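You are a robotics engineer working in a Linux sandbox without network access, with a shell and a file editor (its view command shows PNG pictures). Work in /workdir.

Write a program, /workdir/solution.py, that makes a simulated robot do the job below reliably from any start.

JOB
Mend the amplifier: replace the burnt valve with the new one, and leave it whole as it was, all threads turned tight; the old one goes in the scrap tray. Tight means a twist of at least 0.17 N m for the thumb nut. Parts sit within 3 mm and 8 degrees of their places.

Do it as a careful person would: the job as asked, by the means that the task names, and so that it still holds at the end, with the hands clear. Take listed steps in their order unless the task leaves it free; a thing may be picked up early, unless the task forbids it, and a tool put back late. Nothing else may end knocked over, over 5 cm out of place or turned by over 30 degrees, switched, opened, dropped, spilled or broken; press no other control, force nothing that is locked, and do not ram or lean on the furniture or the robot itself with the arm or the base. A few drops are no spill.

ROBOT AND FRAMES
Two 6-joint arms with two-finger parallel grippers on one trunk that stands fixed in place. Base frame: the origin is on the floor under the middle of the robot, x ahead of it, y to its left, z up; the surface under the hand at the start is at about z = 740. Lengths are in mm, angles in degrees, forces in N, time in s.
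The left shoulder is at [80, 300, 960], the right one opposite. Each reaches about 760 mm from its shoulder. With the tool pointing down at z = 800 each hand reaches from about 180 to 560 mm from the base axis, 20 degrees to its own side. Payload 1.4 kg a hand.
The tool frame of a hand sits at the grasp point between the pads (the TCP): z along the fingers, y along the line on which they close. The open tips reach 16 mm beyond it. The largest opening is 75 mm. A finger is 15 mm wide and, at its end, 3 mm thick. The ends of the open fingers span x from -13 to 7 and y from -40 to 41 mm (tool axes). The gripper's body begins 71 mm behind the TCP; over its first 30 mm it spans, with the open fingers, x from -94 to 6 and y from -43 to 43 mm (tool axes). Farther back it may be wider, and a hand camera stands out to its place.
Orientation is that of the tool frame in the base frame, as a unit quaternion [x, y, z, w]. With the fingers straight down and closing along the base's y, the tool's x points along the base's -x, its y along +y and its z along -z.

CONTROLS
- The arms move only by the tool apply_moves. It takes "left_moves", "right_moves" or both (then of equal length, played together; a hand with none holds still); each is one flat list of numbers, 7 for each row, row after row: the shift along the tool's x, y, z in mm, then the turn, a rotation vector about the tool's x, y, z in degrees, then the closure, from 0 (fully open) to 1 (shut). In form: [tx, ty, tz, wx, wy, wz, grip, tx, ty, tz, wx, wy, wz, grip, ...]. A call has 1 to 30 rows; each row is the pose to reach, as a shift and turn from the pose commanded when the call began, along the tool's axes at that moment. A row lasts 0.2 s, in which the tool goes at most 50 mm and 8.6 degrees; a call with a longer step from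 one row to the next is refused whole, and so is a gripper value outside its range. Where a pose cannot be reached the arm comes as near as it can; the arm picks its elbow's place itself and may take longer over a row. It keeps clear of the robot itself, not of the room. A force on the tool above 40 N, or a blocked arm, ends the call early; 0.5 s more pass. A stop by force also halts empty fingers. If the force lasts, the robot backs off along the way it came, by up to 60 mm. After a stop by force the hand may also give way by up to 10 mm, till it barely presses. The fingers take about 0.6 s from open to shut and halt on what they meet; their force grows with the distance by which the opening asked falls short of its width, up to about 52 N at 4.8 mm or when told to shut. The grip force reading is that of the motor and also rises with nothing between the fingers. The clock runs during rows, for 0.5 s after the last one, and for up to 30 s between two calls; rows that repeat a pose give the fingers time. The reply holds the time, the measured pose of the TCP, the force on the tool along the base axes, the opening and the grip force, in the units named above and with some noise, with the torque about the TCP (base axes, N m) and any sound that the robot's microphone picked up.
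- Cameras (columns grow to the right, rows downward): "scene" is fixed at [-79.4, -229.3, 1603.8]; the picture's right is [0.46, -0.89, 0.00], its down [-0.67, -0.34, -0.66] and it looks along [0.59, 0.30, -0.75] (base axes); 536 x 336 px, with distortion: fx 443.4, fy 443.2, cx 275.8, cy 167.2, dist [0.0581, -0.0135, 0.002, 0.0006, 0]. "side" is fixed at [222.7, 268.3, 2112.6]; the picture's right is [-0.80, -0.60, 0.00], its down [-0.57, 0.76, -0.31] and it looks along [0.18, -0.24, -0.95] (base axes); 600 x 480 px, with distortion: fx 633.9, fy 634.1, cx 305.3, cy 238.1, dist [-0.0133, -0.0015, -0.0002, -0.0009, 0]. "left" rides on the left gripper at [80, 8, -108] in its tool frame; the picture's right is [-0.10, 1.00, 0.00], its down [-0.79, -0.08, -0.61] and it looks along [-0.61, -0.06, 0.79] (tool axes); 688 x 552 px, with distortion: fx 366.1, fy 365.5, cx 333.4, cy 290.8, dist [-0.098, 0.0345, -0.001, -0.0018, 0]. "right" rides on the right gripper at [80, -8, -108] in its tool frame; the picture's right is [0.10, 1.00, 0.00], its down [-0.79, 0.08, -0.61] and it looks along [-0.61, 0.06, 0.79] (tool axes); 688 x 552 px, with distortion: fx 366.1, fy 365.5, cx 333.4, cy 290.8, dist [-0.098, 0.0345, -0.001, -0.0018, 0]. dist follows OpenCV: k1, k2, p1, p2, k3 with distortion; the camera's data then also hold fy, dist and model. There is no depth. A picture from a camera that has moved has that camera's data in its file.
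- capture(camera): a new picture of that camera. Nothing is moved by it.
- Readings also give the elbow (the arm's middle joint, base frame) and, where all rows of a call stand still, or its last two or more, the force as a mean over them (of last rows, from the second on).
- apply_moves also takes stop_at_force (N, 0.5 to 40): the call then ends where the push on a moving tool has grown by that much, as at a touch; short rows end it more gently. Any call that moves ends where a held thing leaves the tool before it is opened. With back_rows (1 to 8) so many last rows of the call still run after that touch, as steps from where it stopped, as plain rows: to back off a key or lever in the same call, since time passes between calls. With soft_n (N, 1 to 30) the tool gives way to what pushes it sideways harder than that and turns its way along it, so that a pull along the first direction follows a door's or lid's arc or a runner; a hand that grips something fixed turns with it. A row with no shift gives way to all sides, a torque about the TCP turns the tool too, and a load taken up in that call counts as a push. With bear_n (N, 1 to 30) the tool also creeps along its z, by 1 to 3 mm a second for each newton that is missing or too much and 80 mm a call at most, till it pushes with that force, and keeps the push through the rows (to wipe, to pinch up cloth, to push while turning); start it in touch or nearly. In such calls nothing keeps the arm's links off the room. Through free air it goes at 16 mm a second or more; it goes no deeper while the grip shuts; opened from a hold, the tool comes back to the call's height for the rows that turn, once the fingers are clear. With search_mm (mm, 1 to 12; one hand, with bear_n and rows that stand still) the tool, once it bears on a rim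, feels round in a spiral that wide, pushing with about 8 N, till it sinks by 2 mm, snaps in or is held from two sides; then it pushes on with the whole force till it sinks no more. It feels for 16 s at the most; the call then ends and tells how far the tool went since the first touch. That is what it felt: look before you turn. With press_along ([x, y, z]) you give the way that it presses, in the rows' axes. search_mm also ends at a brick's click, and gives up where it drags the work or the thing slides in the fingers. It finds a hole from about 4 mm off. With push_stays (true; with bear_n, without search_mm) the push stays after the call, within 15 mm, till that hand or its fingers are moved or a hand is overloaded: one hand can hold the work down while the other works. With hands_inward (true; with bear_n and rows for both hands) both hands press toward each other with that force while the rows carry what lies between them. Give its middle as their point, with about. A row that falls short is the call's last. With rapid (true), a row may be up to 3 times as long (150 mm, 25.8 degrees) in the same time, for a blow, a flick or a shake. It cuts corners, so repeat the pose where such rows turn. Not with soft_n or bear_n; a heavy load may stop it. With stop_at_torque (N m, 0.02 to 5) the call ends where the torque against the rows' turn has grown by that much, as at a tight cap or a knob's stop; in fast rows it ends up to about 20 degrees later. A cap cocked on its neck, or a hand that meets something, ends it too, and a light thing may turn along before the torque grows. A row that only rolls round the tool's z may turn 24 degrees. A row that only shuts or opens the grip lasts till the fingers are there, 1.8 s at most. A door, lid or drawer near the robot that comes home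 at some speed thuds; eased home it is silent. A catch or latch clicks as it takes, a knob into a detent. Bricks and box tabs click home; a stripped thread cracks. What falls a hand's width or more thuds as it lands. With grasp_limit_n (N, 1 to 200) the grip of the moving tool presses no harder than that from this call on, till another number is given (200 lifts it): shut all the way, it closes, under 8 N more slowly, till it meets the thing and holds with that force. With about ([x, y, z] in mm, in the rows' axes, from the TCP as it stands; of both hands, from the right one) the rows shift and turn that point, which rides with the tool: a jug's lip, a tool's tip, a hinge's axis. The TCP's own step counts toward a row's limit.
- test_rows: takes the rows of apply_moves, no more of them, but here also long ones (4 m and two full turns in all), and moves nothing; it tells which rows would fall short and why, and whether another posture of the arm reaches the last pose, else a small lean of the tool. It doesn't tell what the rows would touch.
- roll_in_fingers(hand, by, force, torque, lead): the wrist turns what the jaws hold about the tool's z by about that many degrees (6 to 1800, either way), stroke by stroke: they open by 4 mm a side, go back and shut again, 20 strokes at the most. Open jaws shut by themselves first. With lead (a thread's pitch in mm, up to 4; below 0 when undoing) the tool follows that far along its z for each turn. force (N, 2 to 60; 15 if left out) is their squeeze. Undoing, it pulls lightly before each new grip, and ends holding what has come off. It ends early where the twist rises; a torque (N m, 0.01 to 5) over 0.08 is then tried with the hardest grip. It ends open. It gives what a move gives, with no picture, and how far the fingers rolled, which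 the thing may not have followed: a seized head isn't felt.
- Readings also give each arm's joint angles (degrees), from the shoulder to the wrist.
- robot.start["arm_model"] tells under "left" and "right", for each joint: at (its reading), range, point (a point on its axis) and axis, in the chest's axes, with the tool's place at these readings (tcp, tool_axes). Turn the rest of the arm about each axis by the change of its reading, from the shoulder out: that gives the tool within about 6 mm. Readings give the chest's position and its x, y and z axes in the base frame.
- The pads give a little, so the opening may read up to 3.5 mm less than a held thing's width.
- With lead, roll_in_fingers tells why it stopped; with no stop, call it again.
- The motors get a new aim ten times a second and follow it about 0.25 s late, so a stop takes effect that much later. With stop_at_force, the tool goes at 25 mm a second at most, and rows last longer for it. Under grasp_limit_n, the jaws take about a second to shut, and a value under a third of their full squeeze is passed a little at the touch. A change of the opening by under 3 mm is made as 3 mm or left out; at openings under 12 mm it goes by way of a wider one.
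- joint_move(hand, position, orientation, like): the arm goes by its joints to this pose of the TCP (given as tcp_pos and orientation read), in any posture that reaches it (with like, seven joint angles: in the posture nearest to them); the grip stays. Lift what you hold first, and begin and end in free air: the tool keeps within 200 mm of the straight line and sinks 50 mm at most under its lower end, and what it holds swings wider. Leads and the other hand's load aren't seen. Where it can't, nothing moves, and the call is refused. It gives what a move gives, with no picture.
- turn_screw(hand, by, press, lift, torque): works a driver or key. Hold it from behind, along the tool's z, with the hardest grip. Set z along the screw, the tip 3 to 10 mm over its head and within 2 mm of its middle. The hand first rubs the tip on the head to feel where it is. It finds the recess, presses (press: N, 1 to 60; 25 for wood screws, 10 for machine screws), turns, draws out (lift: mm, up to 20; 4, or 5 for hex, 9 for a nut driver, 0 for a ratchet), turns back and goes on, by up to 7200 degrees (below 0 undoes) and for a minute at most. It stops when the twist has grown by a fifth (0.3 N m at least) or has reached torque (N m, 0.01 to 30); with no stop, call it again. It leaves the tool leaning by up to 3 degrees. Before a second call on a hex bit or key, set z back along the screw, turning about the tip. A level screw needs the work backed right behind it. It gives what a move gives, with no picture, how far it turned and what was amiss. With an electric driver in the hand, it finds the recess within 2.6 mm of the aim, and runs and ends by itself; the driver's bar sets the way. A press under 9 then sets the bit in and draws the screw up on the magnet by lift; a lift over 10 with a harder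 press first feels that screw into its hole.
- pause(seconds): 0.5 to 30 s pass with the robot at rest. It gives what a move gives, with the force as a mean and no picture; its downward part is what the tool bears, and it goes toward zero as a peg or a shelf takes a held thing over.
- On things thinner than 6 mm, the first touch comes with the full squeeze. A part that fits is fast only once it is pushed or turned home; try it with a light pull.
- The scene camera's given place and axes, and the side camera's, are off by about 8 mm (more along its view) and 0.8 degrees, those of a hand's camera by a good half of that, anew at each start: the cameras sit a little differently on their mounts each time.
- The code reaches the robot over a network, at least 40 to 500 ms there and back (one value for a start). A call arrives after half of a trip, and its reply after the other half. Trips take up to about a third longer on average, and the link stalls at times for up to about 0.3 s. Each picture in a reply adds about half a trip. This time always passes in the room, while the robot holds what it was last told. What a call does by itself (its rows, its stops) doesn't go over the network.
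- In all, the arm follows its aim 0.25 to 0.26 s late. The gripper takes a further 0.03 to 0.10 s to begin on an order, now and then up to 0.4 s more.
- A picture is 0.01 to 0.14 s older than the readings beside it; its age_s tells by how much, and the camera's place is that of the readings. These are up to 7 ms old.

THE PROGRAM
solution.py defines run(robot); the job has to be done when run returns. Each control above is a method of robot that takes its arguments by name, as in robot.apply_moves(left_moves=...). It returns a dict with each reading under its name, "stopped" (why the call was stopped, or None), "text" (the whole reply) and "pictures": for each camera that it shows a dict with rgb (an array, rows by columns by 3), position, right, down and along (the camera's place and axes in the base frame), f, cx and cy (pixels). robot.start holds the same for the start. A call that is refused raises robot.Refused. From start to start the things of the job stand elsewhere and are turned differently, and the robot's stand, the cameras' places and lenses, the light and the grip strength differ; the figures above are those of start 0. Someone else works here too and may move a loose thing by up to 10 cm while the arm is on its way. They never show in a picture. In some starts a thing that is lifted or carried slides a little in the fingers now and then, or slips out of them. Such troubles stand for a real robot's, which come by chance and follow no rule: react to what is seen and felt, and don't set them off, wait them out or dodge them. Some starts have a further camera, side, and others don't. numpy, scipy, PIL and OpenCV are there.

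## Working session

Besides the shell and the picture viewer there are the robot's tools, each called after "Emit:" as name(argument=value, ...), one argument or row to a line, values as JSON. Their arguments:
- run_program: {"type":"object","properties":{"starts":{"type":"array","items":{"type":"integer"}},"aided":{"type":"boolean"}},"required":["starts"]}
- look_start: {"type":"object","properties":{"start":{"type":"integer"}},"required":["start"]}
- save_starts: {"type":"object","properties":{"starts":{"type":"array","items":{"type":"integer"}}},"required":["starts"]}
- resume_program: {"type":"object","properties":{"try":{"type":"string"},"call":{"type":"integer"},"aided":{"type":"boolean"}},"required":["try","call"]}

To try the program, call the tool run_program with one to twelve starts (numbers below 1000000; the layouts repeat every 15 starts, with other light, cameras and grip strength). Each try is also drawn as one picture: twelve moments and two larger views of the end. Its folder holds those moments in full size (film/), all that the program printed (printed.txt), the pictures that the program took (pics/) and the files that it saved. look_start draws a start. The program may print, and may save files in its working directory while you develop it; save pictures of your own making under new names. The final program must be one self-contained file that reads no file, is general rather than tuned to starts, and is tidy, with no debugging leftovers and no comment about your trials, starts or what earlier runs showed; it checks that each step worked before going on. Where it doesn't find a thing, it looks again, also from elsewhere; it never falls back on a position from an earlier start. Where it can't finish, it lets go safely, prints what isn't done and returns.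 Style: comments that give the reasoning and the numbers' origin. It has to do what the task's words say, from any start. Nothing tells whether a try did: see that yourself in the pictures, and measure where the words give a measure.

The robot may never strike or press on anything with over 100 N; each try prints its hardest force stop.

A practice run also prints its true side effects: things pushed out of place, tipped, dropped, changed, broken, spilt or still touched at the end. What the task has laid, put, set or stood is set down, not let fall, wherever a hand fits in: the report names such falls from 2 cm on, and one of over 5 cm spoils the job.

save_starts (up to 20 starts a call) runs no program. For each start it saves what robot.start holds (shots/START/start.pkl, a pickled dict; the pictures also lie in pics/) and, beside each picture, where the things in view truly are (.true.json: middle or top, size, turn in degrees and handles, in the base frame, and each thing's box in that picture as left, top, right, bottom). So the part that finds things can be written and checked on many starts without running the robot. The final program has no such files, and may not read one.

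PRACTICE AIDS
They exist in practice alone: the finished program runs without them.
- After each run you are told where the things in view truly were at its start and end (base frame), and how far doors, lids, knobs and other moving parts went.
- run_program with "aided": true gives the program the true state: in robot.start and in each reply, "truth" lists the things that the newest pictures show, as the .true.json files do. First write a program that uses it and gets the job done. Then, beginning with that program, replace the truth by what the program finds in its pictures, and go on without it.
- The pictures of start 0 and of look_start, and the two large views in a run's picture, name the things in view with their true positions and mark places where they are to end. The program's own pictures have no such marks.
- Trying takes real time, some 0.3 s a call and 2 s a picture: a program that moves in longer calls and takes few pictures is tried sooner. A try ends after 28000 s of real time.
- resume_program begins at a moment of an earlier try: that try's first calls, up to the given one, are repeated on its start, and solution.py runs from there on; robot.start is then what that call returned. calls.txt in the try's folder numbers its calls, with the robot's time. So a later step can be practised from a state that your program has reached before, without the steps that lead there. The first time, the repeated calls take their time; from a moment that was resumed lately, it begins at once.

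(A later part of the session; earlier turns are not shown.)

```bash
cd /workdir && cat src/55_valves.py
```

```text
    def survey(self):
        self.find(self.stand, self.tray, self.new)

    # -- the valves
    # The new valve lies on the table.  No grip that reaches it there fits between the other valves, so
    # it is taken aslant, stood in the block, and taken again from above.

    @staticmethod
    def valve_holds(pitches, heights, depths=(8,)):
        """Rows of grips across a valve's glass, in all turns about it, and the figures of each row.
        At pitch 0 the fingers point along the valve to its foot; its axis passes the tool at z = depth."""
        figures = np.array([(p, h, d) for p in pitches for h in heights for d in depths], float)
        holds = [tool_at(h * UP, attitude(0, p), (-2, 0, d)) for p, h, d in figures]
        return turned(np.eye(4), 6) @ np.array(holds)[:, None], figures.T

    def lying_holds(self, valve):
        """Grips from above on a valve that lies on the table, and their costs."""
        holds, (_, height, depth) = self.valve_holds([*range(-140, -59, 10), *range(55, 126, 10)], (9, 30, 42, 54), (8, 11, 14))
        holds = holds[:, np.abs((valve.pose @ holds)[0, :, 2, 1]) < 0.65].reshape(-1, 1, 4, 4)
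        return holds, np.repeat((depth - 8) / 25 + np.abs(height - 30) / 200, len(holds) // len(depth))

    def upending_hold(self):
        holds, (pitch, _, _) = self.valve_holds((-60, -52, -45, 53, 59, 65), (42, 54))
        # With a pitch below 0 the camera looks along the valve and sees little of its foot.
        return self.best_hold(self.new, holds, 0.25 * (pitch < 0), turned(self.hole, 6), (30, 25))

    def lay_out_valve(self):
        """Lay the new valve in the open, turned so that it can be upended."""
        valve, out = self.new, self.outward(self.amp[:, 3])
        places = np.array([lying(*apply(self.room, (x, y, 0))[:2], out + yaw)
                           for x in range(-300, 130, 20) for y in range(-260, -80, 20) for yaw in range(0, 360, 20)])
        places = places[self.free_places(valve, places) > 25]
        upending = self.valve_holds([59], [54])[0][0]
        upending = upending[(places[:1] @ upending)[:, 2, 2].argmin()] if len(places) else upending[0]
        merit = self.rate(places @ upending, valve, 30)
        good = self.rng.permutation(np.flatnonzero(merit > max(merit.max(initial=0) - 0.2, 0.4)))[:60]
        # It may be laid down rolled a little, as the grip needs.
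        places = places[good, None] @ np.array([placed(0, 0, roll) for roll in (0, -15, 15, -30, 30)])
        costs = np.array([0, 0.05, 0.05, 0.15, 0.15])
        merit, hold = self.best_hold(valve, *self.lying_holds(valve), places, (30, 30), costs) if len(good) else (-9, None)
        if merit < -0.9:
            raise Trouble("no grip on the new valve")
        self.pick(valve, hold, 25)
        self.rise(30)
        self.check_grasp()
        self.set_down(self.best_place(valve, self.grasp, places, 30, costs)[1])

    def pick_lying_valve(self):
        for _ in range(3):
            self.locate(self.new)
            merit, hold = self.upending_hold()
            if merit > 0.3:
                self.pick(self.new, hold, 30)
                self.rise(30)
                self.check_grasp()
                return
            self.lay_out_valve()
        raise Trouble("the new valve can't be upended")

    def stand_valve(self):
        valve = self.new
        if self.seated(valve, self.hole):
            return self.refit(self.view_of(apply(valve.pose, valve.middle), valve, worth=self.aslant(valve)), valve, 2, 0)
        if self.held and self.best_place(valve, self.grasp, turned(self.hole, 4), 25)[0] < -0.5:
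            self.put_down()
        if not self.held:
            self.pick_lying_valve()
        seat = self.best_place(valve, self.grasp, turned(self.hole, 4), 25)[1]
        self.travel(raised(seat, SPIGOT + 20) @ inv(self.grasp))
        self.arm.line(raised(seat, SPIGOT + 7) @ inv(self.grasp), step=3)
        self.refit(self.check_grasp(), self.stand, 2, 1)
        seat = frame(self.hole[:3, 3], seat[:3, :3])
        self.insert(seat, PINS, (0, 0, -PINS))
        self.lower(seat)
        self.let_go()
        valve.pose = seat
        self.back_off()
        self.refit(self.look(), valve, 1, 0)
        self.unseen = np.ones(360, bool)

    @staticmethod
    def aslant(thing):
        """For view_of: from half above."""
        return lambda eyes: 90 - np.abs(np.degrees(np.arcsin(unit(eyes - thing.pose[:3, 3])[:, 2])) - 45)

    def tray_places(self):
        """Poses of a valve in the tray, as flat as may be, and what its fall from each of them costs."""
        places, falls = [], []
        for tilt in (55, 65, 75, 85):
            for yaw in (-36, -18, 0, 18, 36, 144, 162, 180, 198, 216):
                for spare in (1, 7):
                    # The lower edge of the base is lowest; the middle comes to rest 16 mm above the floor.
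                    height = 32 * np.cos(np.radians(tilt)) + 15.5 * np.sin(np.radians(tilt)) + spare
                    R = rot(z=90 + yaw) @ rot(y=tilt)
                    middle = (TRAY_FLOOR + height) * UP - heading(90 + yaw) * (4 + 32 * (1 - np.sin(np.radians(tilt))))
                    places.append(self.tray.pose @ tool_at(middle, R, VALVE_MIDDLE))
                    falls.append(height - 15.5 + abs(wrap(2 * yaw)) / 20)
        return turned(places, 12), np.array(falls)[:, None] / 30

    def pulling_hold(self):
        holds, (pitch, _, _) = self.valve_holds(range(-35, 56, 10), (46, 56))
        places, costs = self.tray_places()
        return self.best_hold(self.old, holds, np.abs(pitch - 12) / 500, places, (30, 30), costs)

    def pull_valve(self):
        valve, arm = self.old, self.arm
        merit, hold = self.pulling_hold()
        if merit < -0.9:
            raise Trouble("no grip on the burnt valve")
        self.pick(valve, hold, 35, turn=0.1)
        seat = valve.pose
        for force in range(4, 33, 3):
            self.press(-force)
            self.rise(4, step=2)
            LOG("  pull", force, motion_of(arm.pose @ self.grasp @ inv(seat), seat[:3, 3]), arm.reply[arm.hand + "_contact_force"], arm.opening, TRUE(self, valve))
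            if self.height_over(seat) > 7:
                break
        else:
            raise Trouble("the burnt valve doesn't come out")
        self.press(-valve.weight)
        arm.line(raised(seat, 35) @ inv(self.grasp), step=4, learn=False)
        self.check_grasp()

    def tray_is_filled(self):
        """A valve covers a quarter of the tray's yellow floor."""
        self.locate(self.tray)
        view = self.look()
        pixels = view.project(apply(self.tray.pose, np.mgrid[-34:35:2, -56:57:2, 755:756].reshape(3, -1).T))
        pixels = pixels[view.shows(pixels)]
        share = 1 - view.sample(yellow(view).astype(np.uint8), pixels).mean() if len(pixels) else 0
        LOG("  tray filled", share, len(pixels))
        SHOW("tray", view, None)
        return share > 0.13

    def scrap_valve(self):
        valve = self.old
        if self.seated(valve, self.socket):
            self.locate(self.tray)
            self.pull_valve()
        elif not self.held:
            if self.tray_is_filled():
                return self.forget(valve)
            self.locate(valve)
            places, costs = self.tray_places()
            merit, hold = self.best_hold(valve, *self.lying_holds(valve), places, (30, 30), costs)
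            if merit < -0.9:
                raise Trouble("no grip on the burnt valve")
            self.pick(valve, hold, 35)
            self.rise(30)
        places, costs = self.tray_places()
        place = self.best_place(valve, self.grasp, places, 30, costs)[1]
        LOG("  tray place", between(place[:3, 2], UP), apply(inv(self.tray.pose), apply(place, VALVE_MIDDLE)))
        self.set_down(place)
        LOG("  scrapped", TRUE(self, valve))
        self.forget(valve)
        if not self.tray_is_filled():
            raise Trouble("the burnt valve is not in the tray")

    def note_line(self, view, seen_pose):
        """Turn the new valve's model so that its line is where the picture shows it."""
        angle, shown = white_line(view, seen_pose)
        self.unseen &= ~shown
        if angle is not None:
            self.new.pose = self.new.pose @ placed(0, 0, angle)
            LOG("  line noted", TRUE(self, self.new))
        return angle is not None

    def find_line(self):
        """Look at the standing valve from the sides that the arm can reach, till its line shows."""
        valve, seen = self.new, False
        if self.unseen.sum() < 20:
            self.unseen[:] = True
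        for _ in range(4):
            def worth(eyes):
                gain = (sides_shown(valve.pose, eyes) & self.unseen).sum(1)
                return (gain >= 15) * (gain + self.aslant(valve)(eyes))
            try:
                view = self.view_of(apply(valve.pose, (0, 0, 15)), valve, (140, 200), worth)
            except Trouble:
                break
            if found := self.match(view, [valve], [2, 2, 1, 0.2, 0.2, 0], valve.pose[:3, 3]):
                valve.pose, seen = found.motion @ valve.pose, True
                if self.note_line(view, valve.pose):
                    self.unseen[:] = True
                    return True
        if not seen:
            self.unseen[:] = True
            raise Trouble("the new valve is not where it should be", valve)
        # Till it is seen, take it to be in the middle of the hidden side.
        angle = round(np.degrees(np.angle(self.unseen @ np.exp(1j * np.radians(np.arange(360))))))
        valve.pose, self.unseen = valve.pose @ placed(0, 0, angle), np.roll(self.unseen, -angle)
        return False

    def turn_valve(self):
        """Turn the standing valve's line toward the robot, as far as the arm can in one go."""
        valve, arm = self.new, self.arm
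        holds, (pitch, _, _) = self.valve_holds(range(0, 61, 10), (54,))
        holds, costs = holds.reshape(-1, 1, 4, 4), np.repeat(pitch / 300, holds.shape[1])
        seat, wanted = valve.pose, wrap(self.outward(valve.pose[:, 3]) - 90 - bearing(valve.pose[:2, 0]))
        for angle in np.sign(wanted) * np.arange(min(abs(wanted), 120), 0, -20):
            way = np.array([seat @ placed(0, 0, a) for a in np.linspace(0, angle, 12)])
            merit = self.rate(way[[0, 4, 8, 11], None, None] @ holds, valve, 5).min(0)[:, 0] - costs
            if merit.max() > 0.1:
                LOG("  turn", wanted, angle, merit.max())
                self.pick(valve, holds[merit.argmax(), 0], 20, turn=0)
                seat = valve.pose
                arm.follow([seat @ placed(0, 0, a, 1) @ inv(self.grasp) for a in np.linspace(0, angle, 24)], learn=False)
                self.lower(seat)
                self.let_go()
                valve.pose = seat @ placed(0, 0, angle)
                return self.back_off()
        raise Trouble("the new valve can't be turned")

    def pick_standing_valve(self):
        holds, (pitch, _, _) = self.valve_holds(range(-10, 51, 10), (48, 56))
        # It is best if the camera sees the line, and if the fingers point along the valve.
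        line = np.abs(wrap(np.arange(0, 360, 6) - 90))
        costs = (np.abs(pitch - 15)[:, None] / 200 + np.clip(line - 40, 0, 30) / 100).ravel()
        for _ in range(4):
            if self.find_line():
                merit, hold = self.best_hold(self.new, holds.reshape(-1, 1, 4, 4), costs, self.socket[None], (25, 30))
                if merit > 0.1:
                    self.pick(self.new, hold, 40, turn=0)
                    return self.rise(25, step=4)
            self.turn_valve()
        raise Trouble("no grip on the new valve that brings its line to the dot")

    def fit_valve(self):
        valve, arm = self.new, self.arm
        if self.held and self.best_place(valve, self.grasp, self.socket[None], 30)[0] < -0.5 or not (
                self.held or self.seated(valve, self.hole) or self.seated(valve, self.socket)):
            self.stand_valve()
        if not self.held:
            self.pick_standing_valve()
            self.check_grasp()
        self.travel(raised(self.socket, SPIGOT + 20) @ inv(self.grasp))
        arm.line(raised(self.socket, SPIGOT + 9) @ inv(self.grasp), step=3)
        view = self.check_grasp()
        if self.note_line(view, self.seen_pose):
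            self.take(valve)
        seat = raised(self.near_chassis(view, SOCKET * UP), SOCKET)
        self.insert(seat, PINS, (0, 0, -PINS))
        # It clicks at about 20 N, and at that the glass creeps in any but the hardest grip.
        arm.heard = ""
        arm.grip(55)
        for force in (8, 15, 20, 24, 27):
            self.push(force)
            LOG("  push", force, motion_of(arm.pose @ self.grasp @ inv(seat), seat[:3, 3]), arm.reply[arm.hand + "_contact_force"], arm.opening, TRUE(self, valve))
            if "snap" in arm.heard or "click" in arm.heard:
                break
        else:
            raise Trouble("the new valve doesn't click")
        self.let_go()
        valve.pose = seat
        self.back_off()
```

```bash
cd /workdir && cat src/60_nuts.py src/80_steps.py src/90_run.py dev/wrap.py dev/lg.sh
```

```text
    # -- the nuts
    # The far nut is out of reach with the fingers straight down, so they are pitched forward and the
    # hand swings about the stud in strokes.

    NUT_POINT = np.array([-0.5, 0, 10])    # between the tips, which then stay 2.5 mm above the cage
    NUT_PITCH = 20
    NUT_FORCE = 25

    def nut_hold(self, head, yaw):
        return tool_at(head, attitude(self.outward(head) + yaw, self.NUT_PITCH), self.NUT_POINT)

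    def swing(self, head):
        """Half the widest stroke that the joints allow."""
        for half in range(90, 20, -5):
            poses = [self.nut_hold(head + dz * UP, yaw) for yaw in np.linspace(-half, half, 9) for dz in (0, 35)]
            if slack(self.arm.joints_for(poses)).min() > 4:
                return half
        raise Trouble("a nut is out of reach")

    def sweep(self, head, start, end, lift=lambda share: 0):
        """Poses of a stroke; lift gives the height over the head for each share of it."""
        shares = np.linspace(0, 1, int(abs(end - start) / 7.5) + 2)[1:]
        return [self.nut_hold(head + lift(s) * UP, start + s * (end - start)) for s in shares]

    def reach_nut(self, nut, end):
        """Bring the open fingers round a nut on its stud, at one end (1 or -1) of the strokes.
        Returns the nut's head and the yaw there."""
        head = apply(nut.pose, NUT_HEAD)
        yaw = end * self.swing(head)
        self.arm.open_to(nut.opening)
        self.travel(self.nut_hold(head + 35 * UP, yaw))
        view = self.look()
        nut.pose = self.near_chassis(view, apply(inv(self.amp), head)) @ inv(self.amp) @ nut.pose
        nut.pose = self.correction(view, [nut], [0.4, 0.4, 1, 0, 0, 0], head) @ nut.pose
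        head = apply(nut.pose, NUT_HEAD)
        self.arm.approach(self.nut_hold(head, yaw), self.NUT_POINT, level=1.5, turn=3)
        return head, yaw

    def grip_nut(self, nut, force):
        if abs(self.arm.grip(force) - nut.width) > 2.5:
            raise Trouble("the fingers missed a nut")

    def swing_back(self, nut, head, yaw):
        """Open and go back to the stroke's start, a little higher so that the tips don't drag."""
        self.arm.open_to(nut.opening)
        self.arm.follow(self.sweep(head, -yaw, yaw, lambda s: min(4, 20 * (1 - s))))
        self.arm.settle(self.nut_hold(head, yaw), self.NUT_POINT, level=2, height=3, turn=3, tries=3)

    def comes_off(self, head, start, end):
        """A stroke that ends with a pull of 9 mm.  On its thread the nut lets the hand follow by 3."""
        arm = self.arm
        low = np.r_[head[:2], apply(arm.pose, self.NUT_POINT)[2]]
        pull = [self.nut_hold(low + dz * UP, end) for dz in (3, 6, 9)]
        arm.follow(self.sweep(low, start, end) + pull, learn=False)
        LOG("stroke", apply(arm.pose, self.NUT_POINT) - low, arm.opening)
        return apply(arm.pose, self.NUT_POINT)[2] > low[2] + 5

    def unscrew(self, nut):
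        head, yaw = self.reach_nut(nut, -1)
        # The thread has a pitch of 1 mm and lets go after a little over six turns.
        for _ in range(9 * 180 // -yaw):
            self.grip_nut(nut, self.NUT_FORCE)
            if self.comes_off(head, yaw, -yaw):
                nut.pose = frame(apply(self.arm.pose, self.NUT_POINT) - NUT_HEAD)
                self.take(nut)
                self.seats = [nut.pose]
                return self.rise(20)
            head[2] -= yaw / 180
            nut.pose = raised(nut.pose, -yaw / 180)
            self.swing_back(nut, head, yaw)
        raise Trouble("a nut doesn't come off")

    def pick_nut(self, nut):
        if nut not in self.things:
            self.locate(nut)
        holds = turned(np.eye(4), 10) @ tool_at(NUT_HEAD, attitude(0, self.NUT_PITCH), self.NUT_POINT)
        self.pick(nut, holds[self.rate(nut.pose @ holds, nut, 30).argmax()], 40, turn=0)
        self.rise(25)

    def remove_nut(self, nut, side):
        if self.seated(nut, self.stud(side)):
            self.unscrew(nut)
        elif not self.held:
            self.pick_nut(nut)
        self.check_grasp()
        rests = [frame(p) for p in apply(self.amp, NUT_RESTS)
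                 if all(norm(p - other.pose[:3, 3]) > 40 for other in self.nuts if other is not nut)]
        self.set_down(self.best_place(nut, self.grasp, turned(rests, 10), 30)[1])
        self.refit(self.look(), nut, 2, 0)
        LOG("  parked", TRUE(self, nut))

    def start_nut(self, nut, side):
        """Take a nut from where it waits, slip it over a stud and turn it onto the thread."""
        arm = self.arm
        if not self.held:
            self.pick_nut(nut)
        seat = raised(self.stud(side), THREAD)
        seat = seat @ placed(0, 0, self.outward(seat[:, 3]) + 180 - bearing((seat @ inv(self.grasp))[:2, 0]))
        self.travel(raised(seat, STUD_LEAD + 25) @ inv(self.grasp))
        arm.line(raised(seat, STUD_LEAD + 14) @ inv(self.grasp), step=3)
        view = self.check_grasp(plain=0)
        seat = self.near_chassis(view, (side * STUD_X, 0, STUD_TOP)) @ inv(self.amp) @ seat
        self.insert(seat, STUD_LEAD, (0, 0, 0), play=0.8)
        self.lower(seat)
        head, end = apply(arm.pose, self.NUT_POINT), -self.swing(apply(seat, NUT_HEAD))
        arm.follow(self.sweep(head, 0, end + 5), learn=False)
        self.press(-nut.weight)
        if self.comes_off(head, end + 5, end):
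            raise Trouble("a nut doesn't take the thread")
        self.let_go()
        nut.pose = raised(self.stud(side), THREAD + end / 360)
        self.back_off()

    def screw_down(self, nut):
        """Run a nut down and tighten it, till the twist is 0.28 N m above that of the free strokes.
        That is the 0.17 N m asked for and well over twice the scatter of the joints' friction.
        The fingers slip round the knurled head at about 0.01 N m for each newton of grip, which
        limits the twist; it swells and ebbs every 30 degrees, so it is read every 8."""
        arm = self.arm
        head, yaw = self.reach_nut(nut, 1)
        free, force, down = [], 40, self.amp[2, 3] + CAGE_TOP
        for _ in range(10 * 180 // yaw):
            near = nut.pose[2, 3] < down + 2 and len(free) >= 3
            self.grip_nut(nut, force if near else 20)
            marks = np.r_[yaw, np.arange(32 * near, -1, -8) - yaw]
            for start, end in zip(marks, marks[1:]):
                arm.follow(self.sweep(head, start, end), learn=False)
                if not near:
                    free.append(arm.twist)
                twist = arm.twist - np.median(free)
                LOG("  down", end, force, nut.pose[2, 3], apply(arm.pose, self.NUT_POINT) - head, arm.opening, twist, TRUE(self, nut)[::6])
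                if near and twist >= 0.28:
                    arm.relax()
                    arm.open_to(nut.opening)
                    nut.pose = raised(nut.pose, down - nut.pose[2, 3])
                    self.back_off()
                    return print("a nut is tight at %.2f N m" % twist)
                force += 2 * (near and twist > 0.1)
            drop = min(yaw / 180, nut.pose[2, 3] - down)
            head[2] -= drop
            nut.pose = raised(nut.pose, -drop)
            self.swing_back(nut, head, yaw)
        raise Trouble("a nut doesn't get tight")

    def replace_nut(self, nut, side):
        if not self.seated(nut, self.stud(side)):
            self.start_nut(nut, side)
        self.screw_down(nut)

    # -- the cage
    # Its lower edge has to rise 109 mm to clear the studs.

    CAGE_LIFT = 125

    def cage_holds(self):
        tilts = np.array([(end, pitch, lean) for end in (0, 180) for pitch in range(-10, 51, 10) for lean in range(-30, 31, 10)])
        holds = [tool_at(HANDLE, attitude(*tilt), (-2, 0, 6)) for tilt in tilts]
        return np.array(holds)[:, None], norm(tilts[:, 1:] * (1, 1.5), axis=1) / 150

    def cage_places(self):
        """Free places in front of the amplifier; the narrower, the more they cost."""
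        places = np.array([self.room @ placed(x, y, yaw, TABLE - DECK) for x in range(-150, 200, 25)
                           for y in range(-270, -100, 20) for yaw in range(-60, 61, 15)])
        gaps = self.free_places(self.cage, places)
        LOG("  cage places", np.sort(gaps)[::-1][[0, 20, 100]])
        good = np.argsort(-gaps)[:150]
        good = good[gaps[good] > 20]
        if not len(good):
            raise Trouble("no room for the cage")
        return places[good], np.maximum(60 - gaps[good], 0) / 60

    def carry_cage(self, place):
        """Straight up from where it is, and level across to above a place."""
        arm, top = self.arm, self.amp[2, 3] + self.CAGE_LIFT
        start = arm.pose @ self.grasp
        arm.line(raised(start, top - start[2, 3]) @ inv(self.grasp), step=7, learn=False)
        arm.line(raised(place, top - place[2, 3]) @ inv(self.grasp), step=15, learn=False)

    def remove_cage(self):
        cage, lifts = self.cage, (self.CAGE_LIFT, self.CAGE_LIFT + DECK - TABLE)
        if self.seated(cage, self.amp):
            self.note_bare(self.view_of(apply(self.room, (0, -190, TABLE)), reach=(260, 360)))
            places, costs = self.cage_places()
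            merit, hold = self.best_hold(cage, *self.cage_holds(), places, lifts, costs)
            if merit < -0.9:
                raise Trouble("no grip on the cage")
            self.pick(cage, hold, 50, turn=0.6)
        elif not self.held:
            return self.locate(cage)
        places, costs = self.cage_places()
        place = self.best_place(cage, self.grasp, places, lifts[1], costs)[1]
        LOG("  cage place", apply(inv(self.amp), place[:3, 3]), wrap(bearing(place[:2, 0]) - bearing(self.amp[:2, 0])))
        self.carry_cage(place)
        self.arm.line(raised(place, 30) @ inv(self.grasp), step=15, learn=False)
        self.set_down(place)
        self.refit(self.look(), cage, 2, 1)
        LOG("  parked", TRUE(self, cage))

    def replace_cage(self):
        cage, arm = self.cage, self.arm
        if self.seated(cage, self.amp):
            return self.refit(self.view_of(apply(cage.pose, cage.middle), cage), cage, 1, 0.3)
        if not self.held:
            if cage not in self.things:
                self.locate(cage)
            lifts = self.CAGE_LIFT + DECK - TABLE, self.CAGE_LIFT
            merit, hold = self.best_hold(cage, *self.cage_holds(), self.amp[None], lifts)
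            if merit < -0.9:
                raise Trouble("no grip on the cage")
            # The cage will hide the chassis, so measure that first, from where the hand is going to be.
            arm.open_to(FULL_OPENING)
            self.travel(raised(self.amp, 25) @ hold)
            self.shift_amplifier(self.near_chassis(self.look(), (0, 0, 850)))
            self.pick(cage, hold, 50, turn=1)
        self.carry_cage(self.amp)
        self.check_grasp()
        entry = STUD_TOP - CAGE_TOP + 2
        arm.line(raised(self.amp, entry + 12) @ inv(self.grasp), step=6, learn=False)
        self.check_grasp(plain=0)
        self.insert(self.amp, entry, CAGE_TOP * UP, turn=0.35)
        self.lower(self.amp, 4, within=3)
        self.let_go()
        cage.pose = self.amp
        self.back_off()
        self.refit(self.look(), cage, 1, 0.3)
        cage.pose = self.amp
        LOG("  cage on", TRUE(self, cage))

    # -- when something goes wrong

    def recover(self, missing):
        """Get the hand free, and stop trusting the place of what has gone missing."""
        arm, thing = self.arm, self.held
        if thing and abs(arm.opening - thing.width) > 3.5:
            # If it slipped out over a seat, it is most likely back in that; the next grip will tell.
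            thing.pose = arm.pose @ self.grasp
            below = [seat for seat in self.seats if norm((apply(seat, thing.middle) - apply(thing.pose, thing.middle))[:2]) < 6]
            self.press(0)
            self.held, arm.load, missing = None, [], None if below else thing
            if below:
                thing.pose = below[-1]
        elif thing:
            # What doesn't follow a pull of 20 mm (8 N) is fast in a socket or on a thread.
            low = arm.pose
            self.press(-thing.weight)
            if slack(arm.joints_for(raised(low, 20))) > 0:
                self.rise(20, step=4)
                if arm.pose[2, 3] < low[2, 3] + 8:
                    self.let_go()
        if not self.held:
            arm.relax()
            arm.open_to(max(arm.opening, 36))
            self.back_off()
        if missing is self.chassis or missing is self.stand:
            if not self.held:
                self.locate_amplifier() if missing is self.chassis else self.locate(self.stand)
        elif missing and missing is not self.held:
            self.forget(missing)

    def put_down(self):
        """Leave the held thing on a free part of the table."""
        thing = self.held
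        pose = lying if "valve" in thing.name else lambda *place: placed(*place, TABLE - DECK * (thing is self.cage))
        places = np.array([pose(*apply(self.room, (x, y, 0))[:2], yaw)
                           for x in range(-300, 130, 30) for y in range(-260, -80, 30) for yaw in range(0, 360, 20)])
        places = places[np.argsort(-self.free_places(thing, places))[:200]]
        if "valve" in thing.name:
            places = turned(places, 15)
        merit, place = self.best_place(thing, self.grasp, places, 30)
        if merit < -0.9:
            raise Trouble("no place for the %s" % thing.name)
        self.set_down(place)

    def clear_hand(self):
        if self.held:
            self.put_down()
        self.travel(frame((280, 300 * SIDE[self.arm.hand], 985), attitude(0, 10)))

    def steps(self):
        nuts = list(zip(self.nuts, (1, -1)))
        return [("finding the amplifier", self.find_work), ("measuring the arm", self.calibrate),
                ("finding the loose parts", self.survey), ("standing the new valve", self.stand_valve),
                *[("taking off a nut", partial(self.remove_nut, *nut)) for nut in nuts],
                ("taking off the cage", self.remove_cage), ("scrapping the burnt valve", self.scrap_valve),
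                ("fitting the new valve", self.fit_valve), ("putting back the cage", self.replace_cage),
                *[("screwing on a nut", partial(self.replace_nut, *nut)) for nut in nuts],
                ("clearing the hand", self.clear_hand)]

    def attempt(self, name, step, tries=6):
        """Each step can be begun anew from whatever state a failed try has left."""
        last = None
        for _ in range(tries):
            try:
                if last and self.arm:
                    self.recover(last.missing)
                step()
                return True
            except Trouble as trouble:
                last = trouble
                print("%s: %s" % (name, trouble))
        return False


def run(robot):
    job = Job(robot)
    steps = job.steps()
    for number, (name, step) in enumerate(steps):
        if not job.attempt(name, step):
            print("NOT DONE: " + "; ".join(name for name, _ in steps[number:]))
            if job.arm:
                job.recover(None)
                job.attempt(*steps[-1])
            return
    print("The amplifier is mended.")


# ======== development wrapper
import pickle as _pk, os as _os, time as _time, traceback as _tb
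np.set_printoptions(precision=2, suppress=True, linewidth=200)
_W = dict(n=0, quiet=False, t=0, f=None, shown=0, truth=None)
def LOG(*a):
    if _W["f"] is None: _W["f"] = open("log.txt", "w")
    a = [round(float(x), 2) if isinstance(x, (float, np.floating)) else x for x in a]
    print("[%d %.0fs]" % (_W["n"], _W["t"]), *a, file=_W["f"], flush=True)
def TRUTH(name):
    return [t for t in _W["truth"] or [] if name in t["name"]]
def TRUE(job, thing):
    """truth minus belief of a thing's centre, and both tilts"""
    name, centre = {"cage": ("valve cage", (0, 0, 860)), "nut": ("thumb nut", (0, 0, 7))}.get(thing.name, (thing.name, (0, 0, 32)))
    pose = job.arm.pose @ job.grasp if job.held is thing else thing.pose
    ts = [t for t in _W["truth"] or [] if name in t["name"] and "centre" in t]
    if not ts: return None
    t = min(ts, key=lambda t: norm(t["centre"] - apply(pose, centre)))
    return t["centre"], (t["centre"] - apply(pose, centre)).round(1), "tilt", t.get("tilt"), round(between(pose[:3, 2], UP), 1), "yaw", t["yaw"], round(bearing(pose[:2, 0]), 1)
def SHOW(tag, view, found, *more):
    im = cv2.LUT(view.rgb[..., ::-1].copy(), (255 * (np.arange(256) / 255) ** .7).astype(np.uint8))
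    cv2.drawContours(im, cv2.findContours(view.hidden, cv2.RETR_LIST, cv2.CHAIN_APPROX_SIMPLE)[0], -1, (120, 60, 0), 1)
    for f in (found,) + more:
        if f:
            for p, w, s in zip(view.project(apply(f.motion, f.outline.points)), f.weights, f.seen):
                if s: cv2.circle(im, tuple(np.int32(p * 16)), 10, (0, 255, 0) if w > .25 else (255, 0, 255), -1, cv2.LINE_AA, 4)
    _os.makedirs("dbg", exist_ok=True); _W["shown"] += 1
    if found:
        px = view.project(apply(found.motion, found.outline.points)); c = (px.min(0) + px.max(0)) / 2; h = max((px.max(0) - px.min(0)).max() / 2 + 25, 60); k = 230 / h
        z = cv2.warpAffine(cv2.LUT(view.rgb[..., ::-1].copy(), (255 * (np.arange(256) / 255) ** .7).astype(np.uint8)), np.array([[k, 0, (h - c[0]) * k], [0, k, (h - c[1]) * k]]), (460, 460), flags=cv2.INTER_CUBIC)
        for p, w, s in zip((px - c + h) * k, found.weights, found.seen):
            if s: cv2.circle(z, tuple(np.int32(p * 16)), 16, (0, 255, 0) if w > .25 else (255, 0, 255), -1, cv2.LINE_AA, 4)
        cv2.putText(z, "%d %s %.2f" % (_W["n"], tag, found.quality), (3, 14), 0, .5, (0, 255, 255)); cv2.imwrite("dbg/z%04d_%03d.jpg" % (_W["n"], _W["shown"]), z, [1, 93])
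    cv2.imwrite("dbg/%04d_%03d_%s.jpg" % (_W["n"], _W["shown"], tag), im, [1, 93])
def _watch(job, r):
    import copy
    arm = copy.copy(job.arm); arm.read(r); pose = arm.pose; last = _W.setdefault("last", {})
    for t in r["truth"]:
        if "centre" not in t or t["name"] == "leaflet": continue
        c = np.array(t["centre"]); name = t["name"]
        near = norm(c - pose[:3, 3]) < (90 if "cage" in name else 60)
        mine = job.held is not None and job.held.name in name and near
        if name == "thumb nut":
            if mine: name = "held nut"
            else:
                old = last.setdefault("nuts", [])
                if not near and not any(norm(c - o) < 9 for o in old): LOG("EVENT nut at", c, "tilt", t.get("tilt"))
                old.append(c) if not any(norm(c - o) < 2 for o in old) else None
                continue
        rel = apply(inv(pose), c)
        if name in last:
            n, c0, rel0, mine0, near0, t0 = last[name]
            if mine and mine0 and _W["n"] - n < 4:
                if norm(rel - rel0) > 3 and arm.closure == 1: LOG("EVENT slide", name, (rel - rel0).round(1), "z", c[2], "tilt", t0.get("tilt"), t.get("tilt"))
            elif name != "held nut" and not mine0 and not mine and norm(c - c0) > (12 if near or near0 else 3): LOG("EVENT moved", name, c0, c, t0.get("yaw"), t.get("yaw"), "since", n, "hand", pose[:3, 3].round())
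            elif name != "held nut" and mine0 and not mine and norm(c - c0) > 19: LOG("EVENT fell", name, c0, c, t.get("tilt"))
        last[name] = (_W["n"], c, rel, mine, near, t)
class _Done(BaseException): pass
class _Robot:
    def __init__(s, robot, replay=None):
        s.robot, s.log = robot, []
        s.old = _pk.load(open("/workdir/runs/%s/log.pkl" % replay, "rb")) if replay else None
        s.start = s.old["start"] if replay else robot.start
        s.Refused = robot.Refused if robot else RuntimeError
        _W["truth"] = s.start.get("truth")
    def __getattr__(s, name):
        def call(**kw):
            _W["n"] += 1
            if s.robot is None:
                if _W["n"] > len(s.old["log"]): raise _Done()
                e = s.old["log"][_W["n"] - 1]
                if e["name"] != name: LOG("replay differs", e["name"], name); raise _Done()
                r = e["r"]
            else:
                try: r = getattr(s.robot, name)(**kw)
                except s.Refused as x: r = dict(refused=str(x))
            s.log.append(dict(name=name, kw=kw, r=r))
            if "refused" in r: LOG("REFUSED", name, r["refused"]); raise s.Refused(r["refused"])
            _W["t"] = r.get("time", _W["t"]); _W["truth"] = r.get("truth", _W["truth"])
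            x = [l for l in r["text"].split("\n") if not l.startswith(("left_", "right_", "chest", "time", "taken")) and "joints allow" not in l]
            if x: LOG("  TEXT", name, x)
            if "left_tcp_pos" in r and r.get("truth") and _W.get("job") and _W["job"].arm: _watch(_W["job"], r)
            return r
        return call
def _freeze(job):
    seen = {}
    def f(x):
        if isinstance(x, (Arm, Thing)):
            if id(x) not in seen:
                seen[id(x)] = None
                seen[id(x)] = (type(x).__name__, {k: f(v) for k, v in x.__dict__.items() if k not in ("robot", "fixed_edges")})
            return ("@", id(x))
        if isinstance(x, list): return [f(v) for v in x]
        if isinstance(x, dict): return {k: f(v) for k, v in x.items() if k != "pictures"}
        return x
    return dict(job=f({k: v for k, v in job.__dict__.items() if k != "robot"}), seen=seen, n=_W["n"])
def _thaw(job, st):
    objs = {i: Arm(job.robot, d["hand"]) if c == "Arm" else Thing(d["name"], d["pose"]) for i, (c, d) in st["seen"].items()}
    def f(x):
        if isinstance(x, tuple) and len(x) == 2 and isinstance(x[0], str) and x[0] == "@": return objs[x[1]]
        if isinstance(x, list): return [f(v) for v in x]
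        if isinstance(x, dict): return {k: f(v) for k, v in x.items()}
        return x
    for i, (c, d) in st["seen"].items(): objs[i].__dict__.update({k: f(v) for k, v in d.items() if c == "Arm" or k not in MODELS[d["name"]]})
    for o in objs.values():
        if isinstance(o, Arm): o.robot = job.robot
    job.__dict__.update(f(st["job"])); _W["n"] = st["n"]
_run, _steps, _look = run, Job.steps, Job.look
def _save(job, tag):
    _pk.dump(dict(_freeze(job), k=_W["k"]), open("state_%s.pkl" % tag, "wb"))
def _marked_look(job):
    if "k" in _W: _save(job, "c%d" % _W["n"])
    return _look(job)
Job.look = _marked_look
def run(robot, replay=REPLAY, first=UPTO):
    if replay and "," in replay:
        i = [x.split("_")[1] for x in replay.split(",")].index(_os.path.basename(_os.getcwd()).split("_")[1])
        replay, first = replay.split(",")[i], (str(first).split(",") * 20)[i]
    r = _Robot(robot, replay); t = _time.time()
    def steps(job):
        _W["job"] = job
        def marked(k, name, step):
            def go():
                _W["k"] = k
                if k not in done:
                    done.add(k); _save(job, k); LOG("STEP", k, name, "call", _W["n"], "real", _time.time() - t)
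                try: step()
                except Trouble as x: LOG("TROUBLE", x, [f.name for f in _tb.extract_tb(x.__traceback__)][1:]); raise
                except Exception: LOG("CRASH", _tb.format_exc()); raise
            return name, go
        begin = 0
        if replay and str(first) != "0":
            st = _pk.load(open("/workdir/runs/%s/state_%s.pkl" % (replay, first), "rb"))
            _thaw(job, st); r.log = r.old["log"][:_W["n"]]; begin = st["k"] if "k" in st else int(first)
            _W["truth"] = r.log[-1]["r"].get("truth")
        done = set()
        return [marked(k, *s) for k, s in enumerate(_steps(job))][begin:LAST]
    Job.steps = steps
    try: _run(r)
    except _Done: LOG("replay ends")
    except Trouble as x: print(x)
    except Exception: LOG(_tb.format_exc()); print(_tb.format_exc()[-600:])
    finally:
        LOG("real time", _time.time() - t)
        if robot: _pk.dump(dict(start=r.start, log=r.log), open("log.pkl", "wb"))
#!/bin/bash
# lg.sh RUNPREFIX [from-step] : filtered logs
for d in /workdir/runs/$1*; do echo "=== $(basename $d)"; awk -v k="${2:-0}" '/STEP/{if($4>=k)p=1} p' $d/log.txt | grep -v -e ' cal ' -e '    x ' -e settle -e stroke -e tips $3 | sed 's/np.float64//g; s/array//g; s/  */ /g' | cut -c1-${W:-190}; done
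```

```bash
cd /workdir && python build.py
```

```text
(no output)
```

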